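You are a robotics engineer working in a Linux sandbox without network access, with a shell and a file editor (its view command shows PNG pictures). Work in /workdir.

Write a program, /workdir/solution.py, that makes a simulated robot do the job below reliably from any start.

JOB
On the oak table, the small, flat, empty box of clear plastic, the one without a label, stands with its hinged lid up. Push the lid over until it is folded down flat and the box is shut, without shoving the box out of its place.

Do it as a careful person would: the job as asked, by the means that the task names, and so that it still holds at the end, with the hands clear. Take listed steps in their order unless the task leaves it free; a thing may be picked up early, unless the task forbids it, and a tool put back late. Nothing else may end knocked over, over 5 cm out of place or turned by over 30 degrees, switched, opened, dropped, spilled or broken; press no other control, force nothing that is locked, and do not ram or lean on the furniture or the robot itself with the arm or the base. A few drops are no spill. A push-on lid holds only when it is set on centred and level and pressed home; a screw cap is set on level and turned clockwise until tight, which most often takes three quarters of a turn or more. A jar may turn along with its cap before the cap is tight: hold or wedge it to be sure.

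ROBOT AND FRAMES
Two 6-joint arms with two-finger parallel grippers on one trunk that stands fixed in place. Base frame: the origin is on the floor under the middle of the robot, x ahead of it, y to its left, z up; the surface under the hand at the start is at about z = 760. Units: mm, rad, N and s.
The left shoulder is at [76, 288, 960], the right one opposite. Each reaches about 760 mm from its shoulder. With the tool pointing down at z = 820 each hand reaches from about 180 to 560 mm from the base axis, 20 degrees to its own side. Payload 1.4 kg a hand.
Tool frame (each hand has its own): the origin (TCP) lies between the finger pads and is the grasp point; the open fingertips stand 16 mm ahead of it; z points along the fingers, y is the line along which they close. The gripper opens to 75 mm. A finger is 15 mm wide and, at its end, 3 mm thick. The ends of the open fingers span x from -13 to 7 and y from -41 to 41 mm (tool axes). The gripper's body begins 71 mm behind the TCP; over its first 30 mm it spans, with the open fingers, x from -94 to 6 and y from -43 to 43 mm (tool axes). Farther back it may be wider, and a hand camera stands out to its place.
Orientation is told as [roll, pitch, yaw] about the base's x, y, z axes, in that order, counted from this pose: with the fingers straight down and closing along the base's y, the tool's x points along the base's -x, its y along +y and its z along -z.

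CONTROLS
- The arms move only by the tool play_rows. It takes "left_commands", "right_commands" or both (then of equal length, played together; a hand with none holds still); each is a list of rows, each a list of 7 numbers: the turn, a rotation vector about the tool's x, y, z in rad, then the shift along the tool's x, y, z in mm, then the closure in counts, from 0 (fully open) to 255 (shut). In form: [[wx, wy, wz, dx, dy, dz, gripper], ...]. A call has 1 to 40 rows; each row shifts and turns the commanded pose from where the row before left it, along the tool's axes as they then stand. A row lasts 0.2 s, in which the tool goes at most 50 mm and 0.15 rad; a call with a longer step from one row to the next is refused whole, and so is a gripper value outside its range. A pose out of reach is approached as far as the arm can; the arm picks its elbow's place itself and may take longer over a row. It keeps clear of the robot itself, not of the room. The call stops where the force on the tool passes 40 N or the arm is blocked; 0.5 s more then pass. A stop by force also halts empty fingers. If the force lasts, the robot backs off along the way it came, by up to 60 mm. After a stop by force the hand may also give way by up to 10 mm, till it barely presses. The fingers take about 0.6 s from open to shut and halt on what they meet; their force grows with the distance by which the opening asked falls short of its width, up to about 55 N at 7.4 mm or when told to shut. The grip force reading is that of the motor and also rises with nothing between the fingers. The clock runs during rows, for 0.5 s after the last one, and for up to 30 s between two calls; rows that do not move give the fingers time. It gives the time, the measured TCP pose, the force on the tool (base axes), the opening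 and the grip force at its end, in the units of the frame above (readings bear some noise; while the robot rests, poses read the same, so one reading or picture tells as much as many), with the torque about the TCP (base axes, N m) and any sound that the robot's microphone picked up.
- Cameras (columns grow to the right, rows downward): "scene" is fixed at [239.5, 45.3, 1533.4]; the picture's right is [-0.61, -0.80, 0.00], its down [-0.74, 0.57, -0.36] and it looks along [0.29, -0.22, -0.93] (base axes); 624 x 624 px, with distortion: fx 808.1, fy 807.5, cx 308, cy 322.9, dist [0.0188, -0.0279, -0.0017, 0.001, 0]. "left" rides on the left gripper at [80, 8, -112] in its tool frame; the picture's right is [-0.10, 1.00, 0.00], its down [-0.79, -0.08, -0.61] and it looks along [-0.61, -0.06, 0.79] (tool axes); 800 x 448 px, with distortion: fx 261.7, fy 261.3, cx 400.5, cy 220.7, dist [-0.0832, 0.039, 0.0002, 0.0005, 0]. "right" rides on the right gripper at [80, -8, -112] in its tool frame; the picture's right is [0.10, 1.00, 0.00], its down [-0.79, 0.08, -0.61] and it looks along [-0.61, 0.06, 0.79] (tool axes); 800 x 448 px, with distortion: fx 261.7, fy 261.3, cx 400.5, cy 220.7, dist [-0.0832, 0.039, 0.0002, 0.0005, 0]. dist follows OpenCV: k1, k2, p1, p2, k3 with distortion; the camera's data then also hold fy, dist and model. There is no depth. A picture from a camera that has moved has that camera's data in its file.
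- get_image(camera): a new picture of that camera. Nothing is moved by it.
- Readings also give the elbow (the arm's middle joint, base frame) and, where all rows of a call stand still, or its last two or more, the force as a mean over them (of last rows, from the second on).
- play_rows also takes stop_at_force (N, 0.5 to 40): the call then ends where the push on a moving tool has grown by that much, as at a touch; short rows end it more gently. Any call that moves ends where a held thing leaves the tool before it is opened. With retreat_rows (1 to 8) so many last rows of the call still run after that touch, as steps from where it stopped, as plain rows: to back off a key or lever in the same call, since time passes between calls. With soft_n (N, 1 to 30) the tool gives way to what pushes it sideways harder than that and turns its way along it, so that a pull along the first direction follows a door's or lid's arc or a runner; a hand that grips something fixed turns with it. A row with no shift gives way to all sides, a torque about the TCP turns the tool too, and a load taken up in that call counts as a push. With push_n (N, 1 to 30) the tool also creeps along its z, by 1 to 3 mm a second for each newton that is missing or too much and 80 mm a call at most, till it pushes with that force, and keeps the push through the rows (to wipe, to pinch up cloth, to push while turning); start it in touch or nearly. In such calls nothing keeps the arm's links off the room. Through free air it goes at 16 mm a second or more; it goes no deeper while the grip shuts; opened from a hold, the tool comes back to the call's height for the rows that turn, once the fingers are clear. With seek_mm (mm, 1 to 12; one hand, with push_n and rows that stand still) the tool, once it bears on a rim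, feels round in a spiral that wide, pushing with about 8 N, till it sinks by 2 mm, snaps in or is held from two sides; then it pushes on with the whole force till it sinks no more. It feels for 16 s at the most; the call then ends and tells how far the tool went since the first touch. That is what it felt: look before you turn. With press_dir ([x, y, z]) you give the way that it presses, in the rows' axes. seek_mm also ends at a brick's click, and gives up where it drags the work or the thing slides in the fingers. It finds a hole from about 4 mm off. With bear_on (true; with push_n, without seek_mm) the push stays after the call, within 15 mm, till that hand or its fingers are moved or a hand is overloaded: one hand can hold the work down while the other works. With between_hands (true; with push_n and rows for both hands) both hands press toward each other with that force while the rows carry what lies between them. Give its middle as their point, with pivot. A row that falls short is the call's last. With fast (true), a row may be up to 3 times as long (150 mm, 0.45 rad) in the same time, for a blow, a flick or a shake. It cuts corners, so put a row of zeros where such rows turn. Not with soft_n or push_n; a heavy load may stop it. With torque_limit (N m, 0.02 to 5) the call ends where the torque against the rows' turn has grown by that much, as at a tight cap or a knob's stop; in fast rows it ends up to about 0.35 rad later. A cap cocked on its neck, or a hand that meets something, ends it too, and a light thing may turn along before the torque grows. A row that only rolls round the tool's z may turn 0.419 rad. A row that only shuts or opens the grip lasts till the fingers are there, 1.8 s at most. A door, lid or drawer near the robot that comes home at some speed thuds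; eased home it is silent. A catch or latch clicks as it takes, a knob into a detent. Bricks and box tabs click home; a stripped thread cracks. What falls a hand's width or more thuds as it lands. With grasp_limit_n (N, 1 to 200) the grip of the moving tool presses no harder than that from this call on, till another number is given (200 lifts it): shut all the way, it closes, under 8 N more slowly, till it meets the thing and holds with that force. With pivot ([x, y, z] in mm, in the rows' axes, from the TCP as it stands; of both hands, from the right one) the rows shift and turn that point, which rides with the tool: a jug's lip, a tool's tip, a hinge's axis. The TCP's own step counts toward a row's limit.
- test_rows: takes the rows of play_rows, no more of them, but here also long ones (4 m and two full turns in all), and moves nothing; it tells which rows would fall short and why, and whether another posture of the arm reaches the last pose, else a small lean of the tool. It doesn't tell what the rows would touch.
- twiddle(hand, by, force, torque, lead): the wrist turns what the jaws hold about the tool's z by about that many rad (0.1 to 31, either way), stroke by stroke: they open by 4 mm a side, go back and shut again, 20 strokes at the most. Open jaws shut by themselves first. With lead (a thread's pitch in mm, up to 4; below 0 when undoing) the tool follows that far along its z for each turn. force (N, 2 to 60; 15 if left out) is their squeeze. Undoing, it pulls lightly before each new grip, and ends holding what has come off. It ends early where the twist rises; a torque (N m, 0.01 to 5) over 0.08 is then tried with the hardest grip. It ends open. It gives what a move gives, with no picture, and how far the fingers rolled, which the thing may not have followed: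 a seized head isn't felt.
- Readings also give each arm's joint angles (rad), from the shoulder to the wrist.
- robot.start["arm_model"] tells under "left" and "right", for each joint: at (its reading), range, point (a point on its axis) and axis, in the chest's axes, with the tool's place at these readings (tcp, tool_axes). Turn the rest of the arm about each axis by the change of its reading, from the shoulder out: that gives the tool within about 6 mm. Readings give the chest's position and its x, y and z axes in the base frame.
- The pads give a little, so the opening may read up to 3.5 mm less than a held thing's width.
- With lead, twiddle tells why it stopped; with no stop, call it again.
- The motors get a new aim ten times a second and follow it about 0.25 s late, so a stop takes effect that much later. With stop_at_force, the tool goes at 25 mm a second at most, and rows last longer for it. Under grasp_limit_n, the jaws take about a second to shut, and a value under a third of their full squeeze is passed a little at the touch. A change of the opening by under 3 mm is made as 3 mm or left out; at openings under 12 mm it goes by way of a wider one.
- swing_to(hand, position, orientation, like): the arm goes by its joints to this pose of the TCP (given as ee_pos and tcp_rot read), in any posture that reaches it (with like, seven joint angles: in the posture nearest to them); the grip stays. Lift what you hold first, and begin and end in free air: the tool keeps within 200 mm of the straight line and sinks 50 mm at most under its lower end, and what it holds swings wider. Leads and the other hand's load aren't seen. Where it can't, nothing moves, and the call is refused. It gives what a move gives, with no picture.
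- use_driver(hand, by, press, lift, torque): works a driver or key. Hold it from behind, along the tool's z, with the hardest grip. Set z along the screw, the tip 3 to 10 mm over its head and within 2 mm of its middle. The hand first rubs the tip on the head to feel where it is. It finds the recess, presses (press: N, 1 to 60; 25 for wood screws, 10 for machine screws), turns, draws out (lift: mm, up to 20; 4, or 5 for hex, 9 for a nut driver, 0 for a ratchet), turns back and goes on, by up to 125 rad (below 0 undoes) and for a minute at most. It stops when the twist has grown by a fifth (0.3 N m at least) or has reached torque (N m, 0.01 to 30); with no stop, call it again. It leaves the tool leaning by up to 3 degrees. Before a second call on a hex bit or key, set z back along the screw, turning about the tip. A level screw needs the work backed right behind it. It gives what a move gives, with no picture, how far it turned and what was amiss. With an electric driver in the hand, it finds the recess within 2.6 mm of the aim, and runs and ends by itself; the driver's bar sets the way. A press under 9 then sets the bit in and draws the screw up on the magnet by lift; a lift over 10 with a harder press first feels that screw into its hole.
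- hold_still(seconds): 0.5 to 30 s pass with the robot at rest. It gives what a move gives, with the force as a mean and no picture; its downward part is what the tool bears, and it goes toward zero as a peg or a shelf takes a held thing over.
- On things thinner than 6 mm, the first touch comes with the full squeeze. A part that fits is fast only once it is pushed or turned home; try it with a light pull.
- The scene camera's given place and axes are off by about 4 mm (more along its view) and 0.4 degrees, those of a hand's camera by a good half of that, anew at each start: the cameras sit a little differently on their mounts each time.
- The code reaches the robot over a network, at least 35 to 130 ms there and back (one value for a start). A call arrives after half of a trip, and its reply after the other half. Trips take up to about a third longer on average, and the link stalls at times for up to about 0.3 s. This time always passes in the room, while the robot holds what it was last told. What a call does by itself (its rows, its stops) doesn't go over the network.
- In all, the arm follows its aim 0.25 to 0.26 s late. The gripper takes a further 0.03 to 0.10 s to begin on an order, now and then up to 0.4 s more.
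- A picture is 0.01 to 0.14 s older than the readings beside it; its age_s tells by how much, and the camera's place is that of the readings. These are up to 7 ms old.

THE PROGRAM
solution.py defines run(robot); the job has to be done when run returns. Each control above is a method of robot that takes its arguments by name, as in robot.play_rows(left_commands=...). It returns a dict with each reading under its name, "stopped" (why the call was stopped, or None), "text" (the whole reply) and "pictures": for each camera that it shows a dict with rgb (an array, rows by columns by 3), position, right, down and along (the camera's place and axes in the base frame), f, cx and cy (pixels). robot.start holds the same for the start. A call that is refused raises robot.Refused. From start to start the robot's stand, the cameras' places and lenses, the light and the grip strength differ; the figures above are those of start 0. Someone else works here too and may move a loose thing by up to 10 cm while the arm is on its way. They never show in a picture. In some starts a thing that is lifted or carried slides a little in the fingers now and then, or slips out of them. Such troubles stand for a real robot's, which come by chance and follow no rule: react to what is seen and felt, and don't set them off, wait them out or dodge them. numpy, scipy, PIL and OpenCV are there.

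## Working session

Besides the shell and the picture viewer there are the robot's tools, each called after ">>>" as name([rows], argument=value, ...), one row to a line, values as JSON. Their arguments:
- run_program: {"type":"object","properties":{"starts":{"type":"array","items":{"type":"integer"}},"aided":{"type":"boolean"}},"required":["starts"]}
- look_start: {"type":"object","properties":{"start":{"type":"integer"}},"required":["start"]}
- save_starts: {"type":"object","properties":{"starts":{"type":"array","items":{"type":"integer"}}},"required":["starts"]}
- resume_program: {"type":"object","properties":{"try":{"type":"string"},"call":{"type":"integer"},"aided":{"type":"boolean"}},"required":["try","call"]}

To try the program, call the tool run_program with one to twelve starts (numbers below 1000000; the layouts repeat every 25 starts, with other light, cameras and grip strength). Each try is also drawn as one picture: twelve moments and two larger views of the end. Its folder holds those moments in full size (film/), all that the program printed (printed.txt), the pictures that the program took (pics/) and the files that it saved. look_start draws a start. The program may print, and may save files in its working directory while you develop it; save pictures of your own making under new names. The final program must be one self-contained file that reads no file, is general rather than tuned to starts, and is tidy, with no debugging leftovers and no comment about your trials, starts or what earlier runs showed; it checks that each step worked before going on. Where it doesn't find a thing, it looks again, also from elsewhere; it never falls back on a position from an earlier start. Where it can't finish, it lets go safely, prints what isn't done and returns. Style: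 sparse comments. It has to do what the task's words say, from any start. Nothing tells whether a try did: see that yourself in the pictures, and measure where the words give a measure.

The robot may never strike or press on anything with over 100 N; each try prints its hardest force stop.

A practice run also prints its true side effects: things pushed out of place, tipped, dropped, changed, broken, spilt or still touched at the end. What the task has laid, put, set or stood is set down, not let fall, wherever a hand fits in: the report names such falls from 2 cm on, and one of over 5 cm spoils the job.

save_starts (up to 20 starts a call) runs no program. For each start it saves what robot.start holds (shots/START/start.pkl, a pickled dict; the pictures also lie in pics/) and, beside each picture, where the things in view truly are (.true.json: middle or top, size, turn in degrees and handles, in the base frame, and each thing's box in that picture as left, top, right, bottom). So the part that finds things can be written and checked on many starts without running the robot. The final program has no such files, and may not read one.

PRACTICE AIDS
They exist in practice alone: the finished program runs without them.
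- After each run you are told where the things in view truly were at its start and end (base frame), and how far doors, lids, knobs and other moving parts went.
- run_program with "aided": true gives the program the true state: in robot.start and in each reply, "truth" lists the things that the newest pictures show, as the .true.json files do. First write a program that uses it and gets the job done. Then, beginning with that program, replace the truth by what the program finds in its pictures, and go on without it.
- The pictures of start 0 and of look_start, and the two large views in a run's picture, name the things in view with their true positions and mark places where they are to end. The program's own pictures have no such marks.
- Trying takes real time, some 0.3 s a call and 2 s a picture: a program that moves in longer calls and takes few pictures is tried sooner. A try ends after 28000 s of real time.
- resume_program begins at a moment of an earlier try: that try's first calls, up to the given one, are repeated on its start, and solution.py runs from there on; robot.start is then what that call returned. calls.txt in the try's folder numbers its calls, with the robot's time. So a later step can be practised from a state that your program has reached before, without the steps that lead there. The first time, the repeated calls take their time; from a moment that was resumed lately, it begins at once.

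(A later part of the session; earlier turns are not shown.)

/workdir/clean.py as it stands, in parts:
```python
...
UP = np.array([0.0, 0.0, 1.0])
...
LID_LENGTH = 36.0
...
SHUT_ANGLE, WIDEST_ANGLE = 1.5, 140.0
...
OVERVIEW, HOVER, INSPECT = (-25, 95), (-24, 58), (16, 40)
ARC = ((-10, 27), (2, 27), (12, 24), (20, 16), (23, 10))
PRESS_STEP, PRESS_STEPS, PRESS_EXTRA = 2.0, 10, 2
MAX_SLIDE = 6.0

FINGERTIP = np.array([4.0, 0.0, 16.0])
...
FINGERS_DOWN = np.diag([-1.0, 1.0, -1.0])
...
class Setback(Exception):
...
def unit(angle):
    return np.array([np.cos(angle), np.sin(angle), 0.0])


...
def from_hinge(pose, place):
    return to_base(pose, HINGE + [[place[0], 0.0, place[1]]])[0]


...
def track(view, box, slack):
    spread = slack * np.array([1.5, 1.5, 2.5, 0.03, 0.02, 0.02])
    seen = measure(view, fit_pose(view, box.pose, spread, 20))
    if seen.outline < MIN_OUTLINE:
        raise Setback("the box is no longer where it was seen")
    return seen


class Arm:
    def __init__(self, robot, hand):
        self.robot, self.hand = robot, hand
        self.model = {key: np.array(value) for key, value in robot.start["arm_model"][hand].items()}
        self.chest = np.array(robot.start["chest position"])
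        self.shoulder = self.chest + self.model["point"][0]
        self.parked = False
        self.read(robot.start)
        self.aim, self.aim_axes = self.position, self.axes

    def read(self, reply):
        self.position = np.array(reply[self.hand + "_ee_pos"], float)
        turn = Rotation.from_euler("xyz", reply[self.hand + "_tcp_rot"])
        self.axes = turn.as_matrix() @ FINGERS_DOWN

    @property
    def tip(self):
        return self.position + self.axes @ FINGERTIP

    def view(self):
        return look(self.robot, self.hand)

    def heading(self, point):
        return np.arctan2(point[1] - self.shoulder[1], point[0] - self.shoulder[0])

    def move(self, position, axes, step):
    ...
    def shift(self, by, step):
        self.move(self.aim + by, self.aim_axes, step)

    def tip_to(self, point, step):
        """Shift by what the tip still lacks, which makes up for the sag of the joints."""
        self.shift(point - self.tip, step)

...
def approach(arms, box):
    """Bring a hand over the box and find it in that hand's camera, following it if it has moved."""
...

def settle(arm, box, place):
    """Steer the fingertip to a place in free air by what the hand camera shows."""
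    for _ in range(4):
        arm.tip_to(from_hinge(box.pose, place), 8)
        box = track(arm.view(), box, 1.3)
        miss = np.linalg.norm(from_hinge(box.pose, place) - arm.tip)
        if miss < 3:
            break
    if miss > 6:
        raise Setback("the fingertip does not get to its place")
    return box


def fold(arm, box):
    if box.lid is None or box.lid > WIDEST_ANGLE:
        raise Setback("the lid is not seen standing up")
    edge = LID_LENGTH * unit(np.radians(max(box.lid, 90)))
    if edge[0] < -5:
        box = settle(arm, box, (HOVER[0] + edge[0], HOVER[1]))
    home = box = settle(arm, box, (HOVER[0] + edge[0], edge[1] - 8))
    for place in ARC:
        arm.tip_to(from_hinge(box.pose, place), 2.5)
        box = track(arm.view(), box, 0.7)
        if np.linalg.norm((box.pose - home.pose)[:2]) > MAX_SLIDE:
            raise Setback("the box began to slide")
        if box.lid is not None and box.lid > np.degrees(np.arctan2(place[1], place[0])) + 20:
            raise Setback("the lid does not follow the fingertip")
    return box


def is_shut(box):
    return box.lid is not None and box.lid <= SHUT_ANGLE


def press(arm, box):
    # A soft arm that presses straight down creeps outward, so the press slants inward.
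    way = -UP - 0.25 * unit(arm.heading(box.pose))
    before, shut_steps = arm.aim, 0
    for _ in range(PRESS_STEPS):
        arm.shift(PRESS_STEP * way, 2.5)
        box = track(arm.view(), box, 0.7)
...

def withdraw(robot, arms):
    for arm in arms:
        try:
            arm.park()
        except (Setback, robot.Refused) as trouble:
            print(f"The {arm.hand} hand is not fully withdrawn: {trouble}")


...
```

```bash
cd /workdir && cat hooks.py; for d in runs/008_start*; do echo == $d; ls $d; cat $d/printed.txt; cat $d/trace.txt; done
```

```text
import pickle
np.set_printoptions(precision=1,suppress=True,linewidth=200)
_LOG=[];_TXT=[];_cur={}
_view=Arm.view
def view(self):
    _cur['arm']=self; return _view(self)
Arm.view=view
_read=Arm.read
def read(self,r):
    _read(self,r); self.F=np.array(r[self.hand+'_ft_force']); self.t=r['time_s']; self.q=np.array(r[self.hand+'_joint angles'])
    for l in r['text'].split('\n'):
        if not l.startswith(('left','right','time','chest')): _TXT.append('   >> '+l)
Arm.read=read
def _wrap(name):
    f=globals()[name]
    def g(view,*a):
        b=f(view,*a); arm=_cur.get('arm')
        if b is None: _TXT.append(name+' None'); return b
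        s='%s %s %s o%.2f lid %s t%.2f'%(name,b.pose[:3],np.degrees(b.pose[3:]),b.outline,b.lid,b.tab)
        if name!='search_scene':
            tb=(arm.tip-b.pose[:3])@Rotation.from_euler('zyx',b.pose[3:]).as_matrix()-HINGE
            s+=' %s t=%.1f tip %s lag %s lean %.0f q4 %.2f'%(arm.hand,arm.t,tb,arm.position-arm.aim,np.degrees(np.arccos(-arm.aim_axes[2,2])),arm.q[3])
        _TXT.append(s+_cur.get('truth','')); return b
    globals()[name]=g
for _n in ('track','search_near','search_scene'): _wrap(_n)
def look(robot,camera):
    o=robot.get_image(camera=camera); _cur['truth']=''
    for t in o.get('truth',[]):
        if t['name']=='flat parts box lid': _cur['truth']=' TRUE %s %s'%(t['pivot'],t['now'])
    return View(o['pictures'][camera])
_run=run
def run(robot):
    try: _run(robot)
    finally: open('trace.txt','w').write('\n'.join(_TXT)+'\n')
== runs/008_start1
calls.txt
film
film.png
pics
printed.txt
solution.py
trace.txt
The box is shut.
search_scene [587.   31.8 760. ] [23.9  0.   0. ] o0.73 lid 88.0 t0.11
search_near [591.2  30.1 752.3] [25.2  1.  -0.5] o0.56 lid 89.0 t0.20 right t=10.2 tip [-32.4   3.3 105.3] lag [-1.4 -1.8  3.4] lean 25 q4 1.13
track [593.   30.  752.5] [26.2 -0.2 -0.3] o0.54 lid 87.0 t0.22 right t=14.4 tip [-21.2   3.7  62.8] lag [-0.   1.8  7.6] lean 25 q4 1.15
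track [593.6  28.7 752.9] [26.2  0.8  0.3] o0.53 lid 88.0 t0.23 right t=15.7 tip [-24.2   3.8  55.8] lag [-0.1  3.2  6.2] lean 25 q4 1.18
track [592.9  28.8 753.9] [26.2  1.2  0.3] o0.56 lid 89.0 t0.22 right t=17.0 tip [-23.8  -1.1  54.2] lag [0.4 2.4 3.7] lean 25 q4 1.18
track [592.5  29.3 754.4] [26.3  1.4  0.4] o0.58 lid 89.0 t0.21 right t=18.3 tip [-24.6  -1.4  53.7] lag [ 0.2  1.2 -0. ] lean 25 q4 1.18
track [592.7  30.5 753.2] [27.   1.4  0.1] o0.57 lid 89.5 t0.23 right t=20.1 tip [-23.1  -0.9  37.4] lag [2.  1.7 8.2] lean 25 q4 1.20
track [592.8  31.1 753.2] [26.7  1.2 -0.5] o0.60 lid 89.0 t0.24 right t=21.7 tip [-24.2  -1.9  27.9] lag [2.5 1.1 8.2] lean 25 q4 1.22
track [592.7  31.9 754.1] [26.9  1.1 -0.2] o0.61 lid 89.0 t0.24 right t=24.0 tip [-11.8  -1.   22.8] lag [ 1.2 -0.1  4.9] lean 25 q4 1.12
track [593.5  31.7 754.6] [27.4  0.8 -0.3] o0.59 lid 73.0 t0.22 right t=26.2 tip [ 2.2 -0.  26.4] lag [ 2.  -0.4  4.7] lean 25 q4 0.97
track [593.5  31.4 755.6] [26.8  1.2 -0.2] o0.55 lid 53.0 t0.23 right t=28.4 tip [11.8  1.3 23.6] lag [1.6 0.4 5.3] lean 25 q4 0.86
track [595.2  30.6 755.6] [27.1  1.2 -0.3] o0.59 lid 28.5 t0.26 right t=30.5 tip [19.3  2.2 16.2] lag [1.7 1.3 5.6] lean 25 q4 0.75
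track [596.6  29.5 755.4] [27.4  1.4 -0.5] o0.58 lid 12.5 t0.19 right t=32.3 tip [23.2  2.  10.7] lag [2.4 2.2 6.1] lean 25 q4 0.69
track [596.5  29.4 755.5] [27.4  1.5 -0.6] o0.58 lid 12.5 t0.19 right t=33.7 tip [23.1  1.9 10.7] lag [2.7 2.3 8.1] lean 25 q4 0.70
track [596.2  29.5 755.5] [28.1  1.5 -0.3] o0.58 lid 7.5 t0.19 right t=35.0 tip [23.5  2.   9.5] lag [3.  2.8 9. ] lean 25 q4 0.71
   >> heard: click
track [596.2  29.2 755.2] [27.7  0.8 -0.6] o0.57 lid 0.5 t0.23 right t=36.3 tip [22.2  2.   6.7] lag [2.  2.2 7.9] lean 25 q4 0.72
track [596.9  29.3 755.2] [27.9  0.6 -0.6] o0.56 lid 0.0 t0.24 right t=37.6 tip [23.2  2.   6.4] lag [3.9 3.  9.5] lean 25 q4 0.73
track [597.5  30.  754.9] [28.2  0.4 -0.6] o0.57 lid 0.0 t0.24 right t=38.8 tip [23.   2.   6.4] lag [ 4.6  3.9 11.2] lean 25 q4 0.73
track [596.7  28.9 756.3] [27.1  1.  -0.4] o0.63 lid 0.0 t0.23 right t=43.1 tip [14.6  1.7 26.2] lag [ -2.2   1.  -13. ] lean 25 q4 0.69
== runs/008_start45
calls.txt
film
film.png
pics
printed.txt
solution.py
trace.txt
Backing off: the fingertip does not get to its place.
The box is shut.
search_scene [589.6 -17.9 760. ] [22.5  0.   0. ] o0.48 lid 90.5 t0.15
search_near [593.1 -18.5 755.6] [24.4  0.2  0.7] o0.58 lid 87.5 t0.23 right t=9.5 tip [-31.5   3.8 103.3] lag [-3.  -2.5  3.9] lean 25 q4 1.29
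track [593.1 -19.2 757.7] [24.4  0.8  0.8] o0.60 lid 88.5 t0.23 right t=13.8 tip [-20.1   3.4  59.8] lag [-0.1  1.2  8.1] lean 25 q4 1.30
track [594.7 -20.2 757.3] [24.5  0.7  0.7] o0.63 lid 89.0 t0.23 right t=15.2 tip [-25.7   3.2  51.4] lag [-1.6  2.7  1.2] lean 25 q4 1.33
track [594.4 -20.4 757.9] [24.6  1.1  0.7] o0.61 lid 89.0 t0.23 right t=16.6 tip [-27.2   0.7  50.6] lag [-4.6  1.9 -5.3] lean 25 q4 1.33
track [595.1 -20.8 757. ] [24.  -0.1  0.2] o0.62 lid 87.5 t0.23 right t=18.1 tip [-20.1  -1.7  64.4] lag [-1.5  2.4 -0.5] lean 25 q4 1.28
search_scene [589.6 -17.8 760. ] [22.4  0.   0. ] o0.49 lid 90.0 t0.15
search_near [593.8 -18.6 754.8] [24.6  0.2  0.9] o0.59 lid 87.5 t0.22 right t=29.0 tip [-32.5   6.2 104.9] lag [-4.  -1.7  4.6] lean 25 q4 1.30
track [594.5 -20.4 757.1] [24.3  0.8  0.7] o0.60 lid 88.5 t0.23 right t=32.9 tip [-19.1   4.4  58.7] lag [-0.2  2.8  8. ] lean 25 q4 1.30
track [594.5 -20.5 757.2] [24.4  0.7  0.7] o0.62 lid 88.5 t0.24 right t=34.2 tip [-25.6   0.5  49.7] lag [-1.7  2.8 -0.1] lean 25 q4 1.34
track [594.8 -20.2 757.6] [24.6  0.8  0.8] o0.62 lid 88.5 t0.23 right t=35.7 tip [-28.    0.1  49.1] lag [-5.   1.4 -8.5] lean 25 q4 1.33
track [594.3 -20.5 758.1] [24.2  0.7  0.8] o0.61 lid 88.5 t0.22 right t=37.4 tip [-22.7  -1.   59.2] lag [-4.3  0.9 -6.9] lean 25 q4 1.29
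track [594.5 -20.3 757.3] [24.5  0.7  0.6] o0.65 lid 88.5 t0.24 right t=39.3 tip [-18.5  -1.5  43.6] lag [1.6 1.6 7.7] lean 25 q4 1.32
track [594.4 -19.  756.8] [24.7  0.6  0.3] o0.66 lid 88.5 t0.26 right t=41.1 tip [-23.4  -1.8  29.8] lag [2.8 1.7 9. ] lean 25 q4 1.38
track [594.2 -17.5 756.9] [24.6  0.5  0.3] o0.68 lid 88.5 t0.26 right t=43.5 tip [-13.8  -2.   22.8] lag [-0.2 -0.2  4.8] lean 25 q4 1.31
track [594.3 -17.2 758. ] [24.   0.8  0.3] o0.65 lid 73.0 t0.25 right t=46.2 tip [ 2.1 -1.3 25.5] lag [ 0.7 -0.9  4.5] lean 25 q4 1.17
track [594.3 -17.3 758.4] [24.8  1.   0.2] o0.63 lid 57.0 t0.23 right t=48.4 tip [11.  -0.1 24.7] lag [ 0.1 -1.5  5.6] lean 25 q4 1.09
track [595.  -17.2 758.4] [25.3  0.5  0.1] o0.65 lid 30.5 t0.25 right t=50.7 tip [19.8  0.7 16.4] lag [ 0.1 -0.9  5.9] lean 25 q4 1.01
track [595.4 -17.6 758.3] [24.8  0.3  0.2] o0.65 lid 9.0 t0.17 right t=52.5 tip [24.   1.2  9.5] lag [0.9 0.2 5.5] lean 25 q4 0.98
track [595.6 -17.6 758. ] [25.5  0.5 -0.2] o0.65 lid 9.5 t0.16 right t=53.8 tip [24.   1.3 10. ] lag [1.4 0.7 7.6] lean 25 q4 0.98
track [595.6 -17.6 758. ] [25.5  0.4 -0.1] o0.65 lid 8.0 t0.17 right t=55.1 tip [24.1  1.4  9.5] lag [1.9 1.  9.1] lean 25 q4 0.98
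   >> heard: click
track [596.  -17.7 757.6] [26.   0.2 -0.2] o0.62 lid 0.0 t0.24 right t=56.4 tip [23.   1.1  6.3] lag [1.8 0.5 7.5] lean 25 q4 0.98
track [595.9 -18.  757.6] [25.5  0.1 -0.3] o0.61 lid 0.5 t0.25 right t=57.8 tip [24.7  0.9  6.3] lag [3.7 0.9 9.5] lean 25 q4 0.98
track [596.4 -17.6 758. ] [25.3  0.  -0.1] o0.63 lid 0.5 t0.25 right t=59.1 tip [24.8  1.   5.5] lag [ 4.6  1.6 11.1] lean 25 q4 0.98
track [595.7 -19.1 758.1] [25.8 -0.2 -0.2] o0.66 lid 0.0 t0.23 right t=63.6 tip [16.5  1.4 33.5] lag [ -2.2  -0.6 -10.3] lean 25 q4 0.97
== runs/008_start8
calls.txt
film
film.png
pics
printed.txt
solution.py
trace.txt
The box is shut.
search_scene [592.6 -25.2 760. ] [23.1  0.   0. ] o0.64 lid 89.0 t0.13
search_near [593.2 -19.8 756.4] [19.7  3.7  3.3] o0.57 lid 90.0 t0.21 right t=8.9 tip [-33.7  -0.4 100.9] lag [-1.  -2.1  3.9] lean 25 q4 1.28
track [594.4 -20.  757.4] [20.8  3.4  3.7] o0.59 lid 89.5 t0.21 right t=12.9 tip [-20.7   3.2  62.2] lag [2.1 0.2 8.8] lean 25 q4 1.29
track [595.9 -21.5 757. ] [20.8  2.9  3.6] o0.62 lid 89.0 t0.22 right t=14.1 tip [-24.7   2.8  54.7] lag [1.4 1.4 5.1] lean 25 q4 1.32
track [596.5 -23.1 757.3] [20.7  3.   3.6] o0.62 lid 89.5 t0.22 right t=15.3 tip [-25.    2.9  54.1] lag [-0.1  2.5  1.8] lean 25 q4 1.32
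track [596.8 -23.  756.8] [21.   2.9  3.7] o0.61 lid 89.0 t0.22 right t=16.6 tip [-24.7   0.7  57. ] lag [-0.8  2.8  0.3] lean 25 q4 1.31
track [598.  -23.5 756.7] [20.9  2.8  3.4] o0.64 lid 89.0 t0.25 right t=18.6 tip [-22.7  -0.2  36.3] lag [1.8 2.3 8.3] lean 25 q4 1.34
track [597.6 -23.3 757.3] [20.7  3.3  3.5] o0.64 lid 90.0 t0.25 right t=20.1 tip [-23.8  -0.3  27.2] lag [2.  2.3 8.5] lean 25 q4 1.36
track [597.8 -23.1 758.1] [20.7  3.2  3.3] o0.66 lid 89.5 t0.25 right t=22.3 tip [-11.8  -1.   22.7] lag [0.5 1.2 5. ] lean 25 q4 1.27
track [598.4 -22.4 758.4] [22.3  3.1  3.1] o0.65 lid 75.0 t0.25 right t=24.5 tip [ 1.3 -0.5 25.8] lag [0.7 1.  4.1] lean 25 q4 1.15
track [598.  -21.6 759.2] [22.8  2.9  3.4] o0.52 lid 54.5 t0.21 right t=26.6 tip [12.2 -0.9 25. ] lag [0.8 0.7 5.8] lean 25 q4 1.05
track [598.3 -20.8 759.1] [23.7  2.7  2.9] o0.65 lid 31.0 t0.20 right t=28.7 tip [19.6 -1.5 16.9] lag [1.3 0.2 6.4] lean 25 q4 0.99
track [598.2 -20.  759.6] [23.6  2.6  3.1] o0.63 lid 13.0 t0.16 right t=30.5 tip [23.3 -1.3  9.4] lag [ 1.9 -0.1  6.3] lean 25 q4 0.95
track [598.1 -20.  759.6] [23.9  2.6  3.1] o0.62 lid 13.0 t0.16 right t=31.8 tip [23.4 -1.3  9.1] lag [2.4 0.1 8.1] lean 25 q4 0.95
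track [597.8 -20.1 759.8] [23.8  2.8  3.2] o0.63 lid 6.0 t0.16 right t=33.1 tip [23.7 -1.3  7.3] lag [2.7 0.5 8.4] lean 25 q4 0.96
track [598.1 -20.4 759.3] [23.4  2.8  3.1] o0.64 lid 4.5 t0.19 right t=34.4 tip [23.9 -1.2  7.1] lag [3.6 0.6 9.8] lean 25 q4 0.96
   >> heard: click
track [598.  -20.4 759.7] [23.9  2.7  3.1] o0.63 lid -0.5 t0.22 right t=35.7 tip [23.1 -1.3  4. ] lag [3.1 0.6 9.1] lean 25 q4 0.97
track [598.8 -20.  759.6] [24.2  2.8  3.2] o0.63 lid -0.5 t0.22 right t=36.9 tip [23.2 -1.4  3.9] lag [ 4.4  1.3 10.8] lean 25 q4 0.97
track [600.  -20.1 759.6] [24.1  2.8  3.3] o0.63 lid -0.5 t0.22 right t=38.1 tip [23.3 -1.1  3.7] lag [ 6.   1.6 12.6] lean 25 q4 0.98
track [599.5 -20.7 759.3] [23.9  2.3  2.8] o0.64 lid 0.0 t0.22 right t=42.3 tip [14.7 -0.2 28.4] lag [ 0.2  0.1 -9.4] lean 25 q4 0.95
== runs/008_start99
calls.txt
film
film.png
pics
printed.txt
solution.py
trace.txt
The box is shut.
search_scene [592.6 -13.1 760. ] [203.2   0.    0. ] o0.64 lid None t0.09
search_near [589.3 -19.7 760.6] [25.8  0.9  1. ] o0.64 lid 85.5 t0.27 left t=10.8 tip [ 68.3   7.7 100.6] lag [0.7 3.3 6. ] lean 40 q4 0.68
search_near [589.9  -8.6 772.1] [23.8 -0.6  2.8] o0.63 lid 89.5 t0.21 right t=20.6 tip [-27.8 -11.4  89.7] lag [-0.7 -2.4  4. ] lean 25 q4 1.26
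track [588.2  -8.8 773.2] [24.4 -0.7  3.1] o0.59 lid 89.5 t0.21 right t=24.2 tip [-18.7   0.1  61.4] lag [ 2.3 -1.2  8.4] lean 25 q4 1.28
track [588.5  -9.3 773.7] [24.2 -0.6  3.4] o0.61 lid 89.5 t0.22 right t=25.5 tip [-26.9   1.   47.8] lag [-0.1 -1.7 -1.2] lean 25 q4 1.33
track [588.4  -9.5 774.1] [24.1 -0.6  3.2] o0.61 lid 90.0 t0.22 right t=27.1 tip [-25.6   0.7  52.9] lag [-1.7 -1.2 -5.9] lean 25 q4 1.31
track [588.8  -9.6 773.8] [24.1 -0.6  3.7] o0.59 lid 89.5 t0.20 right t=28.4 tip [-23.3   1.5  59.9] lag [-1.4 -0.3 -4.3] lean 25 q4 1.28
track [588.9 -10.1 771.9] [24.5 -1.4  3. ] o0.65 lid 88.5 t0.23 right t=30.3 tip [-18.7   1.   42.3] lag [2.  1.6 7.9] lean 25 q4 1.32
track [589.4 -11.1 772.1] [24.5 -1.4  2.7] o0.65 lid 88.5 t0.26 right t=31.8 tip [-24.3   0.7  27.1] lag [2.  1.3 7.3] lean 25 q4 1.37
track [589.3 -11.7 772.1] [24.3 -1.4  2.7] o0.67 lid 88.5 t0.25 right t=34.0 tip [-12.    0.   23.8] lag [0.1 0.2 4. ] lean 25 q4 1.29
track [588.7 -11.2 772.5] [24.2 -1.1  2.9] o0.66 lid 82.5 t0.30 right t=36.3 tip [ 2.6 -0.5 27.8] lag [0.4 0.3 5.2] lean 25 q4 1.17
track [588.7 -10.7 772.2] [24.1 -1.1  2.8] o0.65 lid 67.5 t0.32 right t=38.4 tip [11.4 -0.9 24.7] lag [ 0.2 -0.3  5.5] lean 25 q4 1.09
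track [587.7 -10.2 773. ] [24.  -0.9  2.3] o0.51 lid 45.5 t0.22 right t=40.5 tip [20.3 -1.2 15. ] lag [ 0.2 -0.4  5.3] lean 25 q4 1.02
track [588.1 -10.  772.1] [24.5 -1.   2.3] o0.63 lid 34.5 t0.25 right t=42.2 tip [21.9 -1.  11. ] lag [-0.  -1.7  5.4] lean 25 q4 1.00
track [588.7 -10.3 771.2] [24.9 -1.5  2.3] o0.64 lid 33.5 t0.25 right t=43.4 tip [22.3 -0.4 11.6] lag [ 0.9 -0.9  7.1] lean 25 q4 0.99
track [588.9 -10.2 771.6] [25.4 -1.6  2.6] o0.63 lid 30.5 t0.23 right t=44.7 tip [22.4 -0.7 10. ] lag [ 1.8 -0.8  7.9] lean 25 q4 0.99
track [588.8 -10.4 771.5] [25.1 -1.3  2.7] o0.64 lid 29.0 t0.24 right t=46.0 tip [23.2 -0.4  9.6] lag [ 2.7 -0.2  9.4] lean 25 q4 0.99
track [588.5 -10.2 771.6] [25.4 -0.8  2.7] o0.63 lid 26.0 t0.25 right t=47.2 tip [23.  -0.7  8. ] lag [ 3.  -0.   9.9] lean 25 q4 1.00
track [588.3 -10.7 771.5] [24.8 -0.6  2. ] o0.59 lid 17.0 t0.27 right t=48.6 tip [21.6 -0.4  3.9] lag [ 2.  -0.3  7.7] lean 25 q4 1.02
track [588.2 -10.9 771.4] [24.9 -1.4  2.4] o0.59 lid 15.5 t0.22 right t=49.9 tip [22.2 -0.4  3.4] lag [ 2.7 -0.   9.1] lean 25 q4 1.02
track [588.1 -11.  771. ] [24.2 -1.7  2.5] o0.60 lid 7.0 t0.18 right t=51.2 tip [22.1 -0.   1.8] lag [2.8 0.3 9.1] lean 25 q4 1.02
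   >> heard: click
track [588.  -11.2 771.2] [24.1 -1.9  2.3] o0.62 lid 0.0 t0.25 right t=52.5 tip [21.5  0.1 -0.2] lag [2.6 0.4 9.3] lean 25 q4 1.03
track [588.4 -11.2 771.1] [24.3 -1.7  2.3] o0.61 lid 0.0 t0.26 right t=53.8 tip [21.6  0.1 -0.6] lag [ 3.4  0.7 10.7] lean 25 q4 1.03
track [588.9 -10.4 771.7] [24.2 -1.3  2.4] o0.60 lid -0.5 t0.26 right t=55.0 tip [21.8 -0.4 -1.3] lag [ 4.9  1.3 12.6] lean 25 q4 1.03
track [589.8 -10.1 773.2] [23.8 -1.4  2.4] o0.65 lid 0.0 t0.22 right t=59.9 tip [12.9  0.2 28. ] lag [ -3.8  -2.1 -14. ] lean 25 q4 0.97
```

```bash
cd /workdir && cat runs/008_start1/calls.txt | cut -c1-220 | tail -40; python3 -c "
import pickle
d=pickle.load(open('shots/0/start.pkl','rb'));print(list(d.keys()))"; grep -rl -i "click" runs --include=*.txt | head -30
```

```text
3 4.1 s get_image
4 10.2 s play_rows
5 10.3 s get_image
6 14.4 s play_rows
7 14.5 s get_image
8 15.7 s play_rows
9 15.8 s get_image
10 17.0 s play_rows
11 17.1 s get_image
12 18.3 s play_rows
13 18.4 s get_image
14 20.1 s play_rows
15 20.2 s get_image
16 21.7 s play_rows
17 21.8 s get_image
18 24.0 s play_rows
19 24.1 s get_image
20 26.2 s play_rows
21 26.4 s get_image
22 28.4 s play_rows
23 28.5 s get_image
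24 30.5 s play_rows
25 30.6 s get_image
26 32.3 s play_rows
27 32.5 s get_image
28 33.7 s play_rows
29 33.8 s get_image
30 35.0 s play_rows
31 35.1 s get_image
32 36.3 s play_rows
33 36.4 s get_image
34 37.6 s play_rows
35 37.7 s get_image
36 38.8 s play_rows
37 39.0 s get_image
38 41.1 s play_rows
39 43.1 s play_rows
40 43.3 s get_image
41 45.6 s play_rows
42 49.5 s play_rows
['stopped', 'text', 'time_s', 'left_ee_pos', 'left_tcp_rot', 'left_ft_force', 'left_torque', 'left_width', 'left_grasp_force', 'left_joint angles', 'left_elbow', 'right_ee_pos', 'right_tcp_rot', 'right_ft_force', 'right_torque', 'right_width', 'right_grasp_force', 'right_joint angles', 'right_elbow', 'chest position', 'chest axes', 'pictures', 'arm_model']
runs/008_start8/trace.txt
runs/008_start99/trace.txt
runs/008_start45/trace.txt
runs/008_start1/trace.txt
```

View /workdir/runs/008_start99/film.png

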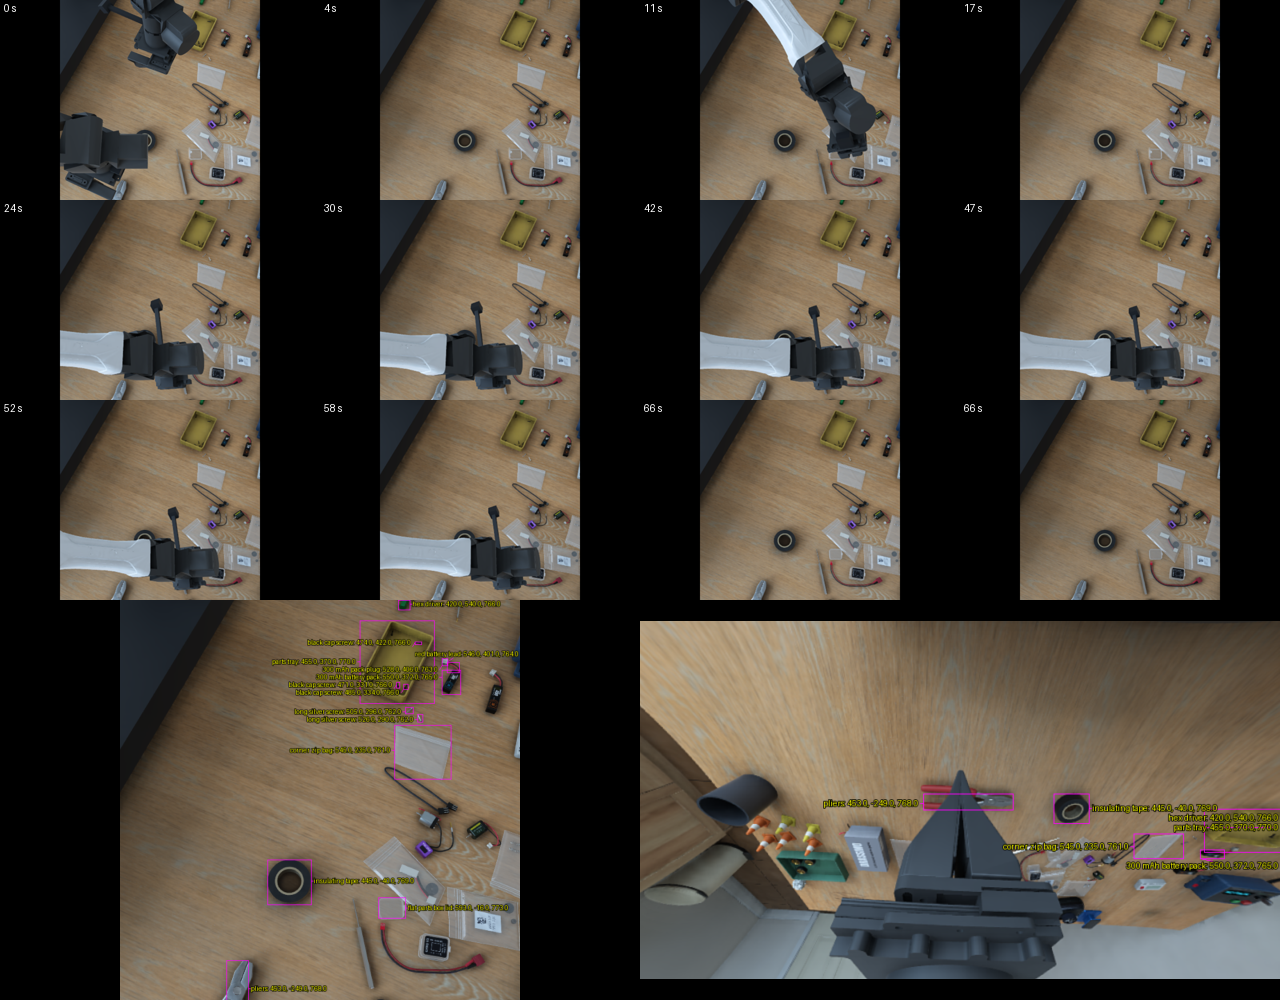

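```bash
cd /workdir && cp clean.py clean_v1.py && python3 - <<'EOF'
s=open('clean.py').read()
def rep(a,b):
    global s
    assert s.count(a)==1,(a,s.count(a))
    s=s.replace(a,b)
rep('''ARC = ((-10, 27), (2, 27), (12, 24), (20, 16), (23, 10))
PRESS_STEP, PRESS_STEPS, PRESS_EXTRA = 2.0, 10, 2
MAX_SLIDE = 6.0
''','''ARC = ((-17, 27), (-9, 25), (2, 25), (12, 23), (20, 16), (23, 10))
PRESS_STEP, PRESS_STEPS, PRESS_EXTRA = 2.0, 16, 2
MAX_MISS, MAX_SLIDE = 7.0, 8.0
''')
rep('''        self.parked = False
        self.read(robot.start)
''','''        self.fingertip = FINGERTIP.copy()
        self.parked = self.heard_click = False
        self.read(robot.start)
''')
rep('''        self.axes = turn.as_matrix() @ FINGERS_DOWN

    @property
    def tip(self):
        return self.position + self.axes @ FINGERTIP
''','''        self.axes = turn.as_matrix() @ FINGERS_DOWN
        self.heard_click |= "heard: click" in reply["text"]

    @property
    def tip(self):
        return self.position + self.axes @ self.fingertip
''')
a=s.index('def settle(');b=s.index('def withdraw(')
s=s[:a]+'''def settle(arm, box, place):
    """Steer the fingertip to a place in free air by what the hand camera shows."""
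    for _ in range(4):
        arm.tip_to(from_hinge(box.pose, place), 8)
        box = track(arm.view(), box, 1.3)
        if np.linalg.norm(from_hinge(box.pose, place) - arm.tip) < MAX_MISS:
            return box
    raise Setback("the fingertip does not get to its place")


def get_behind_lid(arm, box):
    if box.lid > WIDEST_ANGLE:
        raise Setback("the lid lies too far back to get behind it")
    ahead, above, _ = LID_LENGTH * unit(np.radians(max(box.lid, 90)))
    box = settle(arm, box, (HOVER[0] + ahead, HOVER[1]))
    return settle(arm, box, (HOVER[0] + ahead, above - 8))


def watch(arm, box, home):
    box = track(arm.view(), box, 0.7)
    if np.linalg.norm((box.pose - home.pose)[:2]) > MAX_SLIDE:
        raise Setback("the box began to slide")
    return box


def is_shut(box):
    return box.lid is not None and box.lid <= SHUT_ANGLE


def fold(arm, home):
    box, arm.heard_click = home, False
    for place in ARC:
        arm.tip_to(from_hinge(box.pose, place), 2.5)
        box = watch(arm, box, home)
        if arm.heard_click and is_shut(box):
            break
        if box.lid is not None and box.lid > np.degrees(np.arctan2(place[1], place[0])) + 25:
            # The fingertip runs higher than reckoned, so the next push goes lower.
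            arm.fingertip[2] = max(arm.fingertip[2] - 5, FINGERTIP[2] - 10)
            raise Setback("the lid does not follow the fingertip")
    return box


def press(arm, home):
    """Press till the catch clicks or, with no click, a little past where the lid looks flat."""
    # A soft arm that presses straight down creeps outward, so the press slants inward.
    way = -UP - 0.25 * unit(arm.heading(home.pose))
    box, before, shut_steps = home, arm.aim, 0
    for _ in range(PRESS_STEPS):
        shut_steps += is_shut(box)
        if shut_steps > (0 if arm.heard_click else PRESS_EXTRA):
            break
        arm.shift(PRESS_STEP * way, 2.5)
        box = watch(arm, box, home)
    arm.move(before + 6 * UP, arm.aim_axes, 3)
    return box


def shut_box(arms, box):
    arm, box = approach(arms, box)
    box = press(arm, fold(arm, get_behind_lid(arm, box)))
    arm.tip_to(from_hinge(box.pose, INSPECT), 6)
    if not is_shut(track(arm.view(), box, 1.3)):
        raise Setback("the lid is not seen lying flat")


'''+s[b:]
open('clean.py','w').write(s)
EOF
cat clean.py hooks.py > solution.py && python3 -c "import solution"
```

```text
(no output)
```

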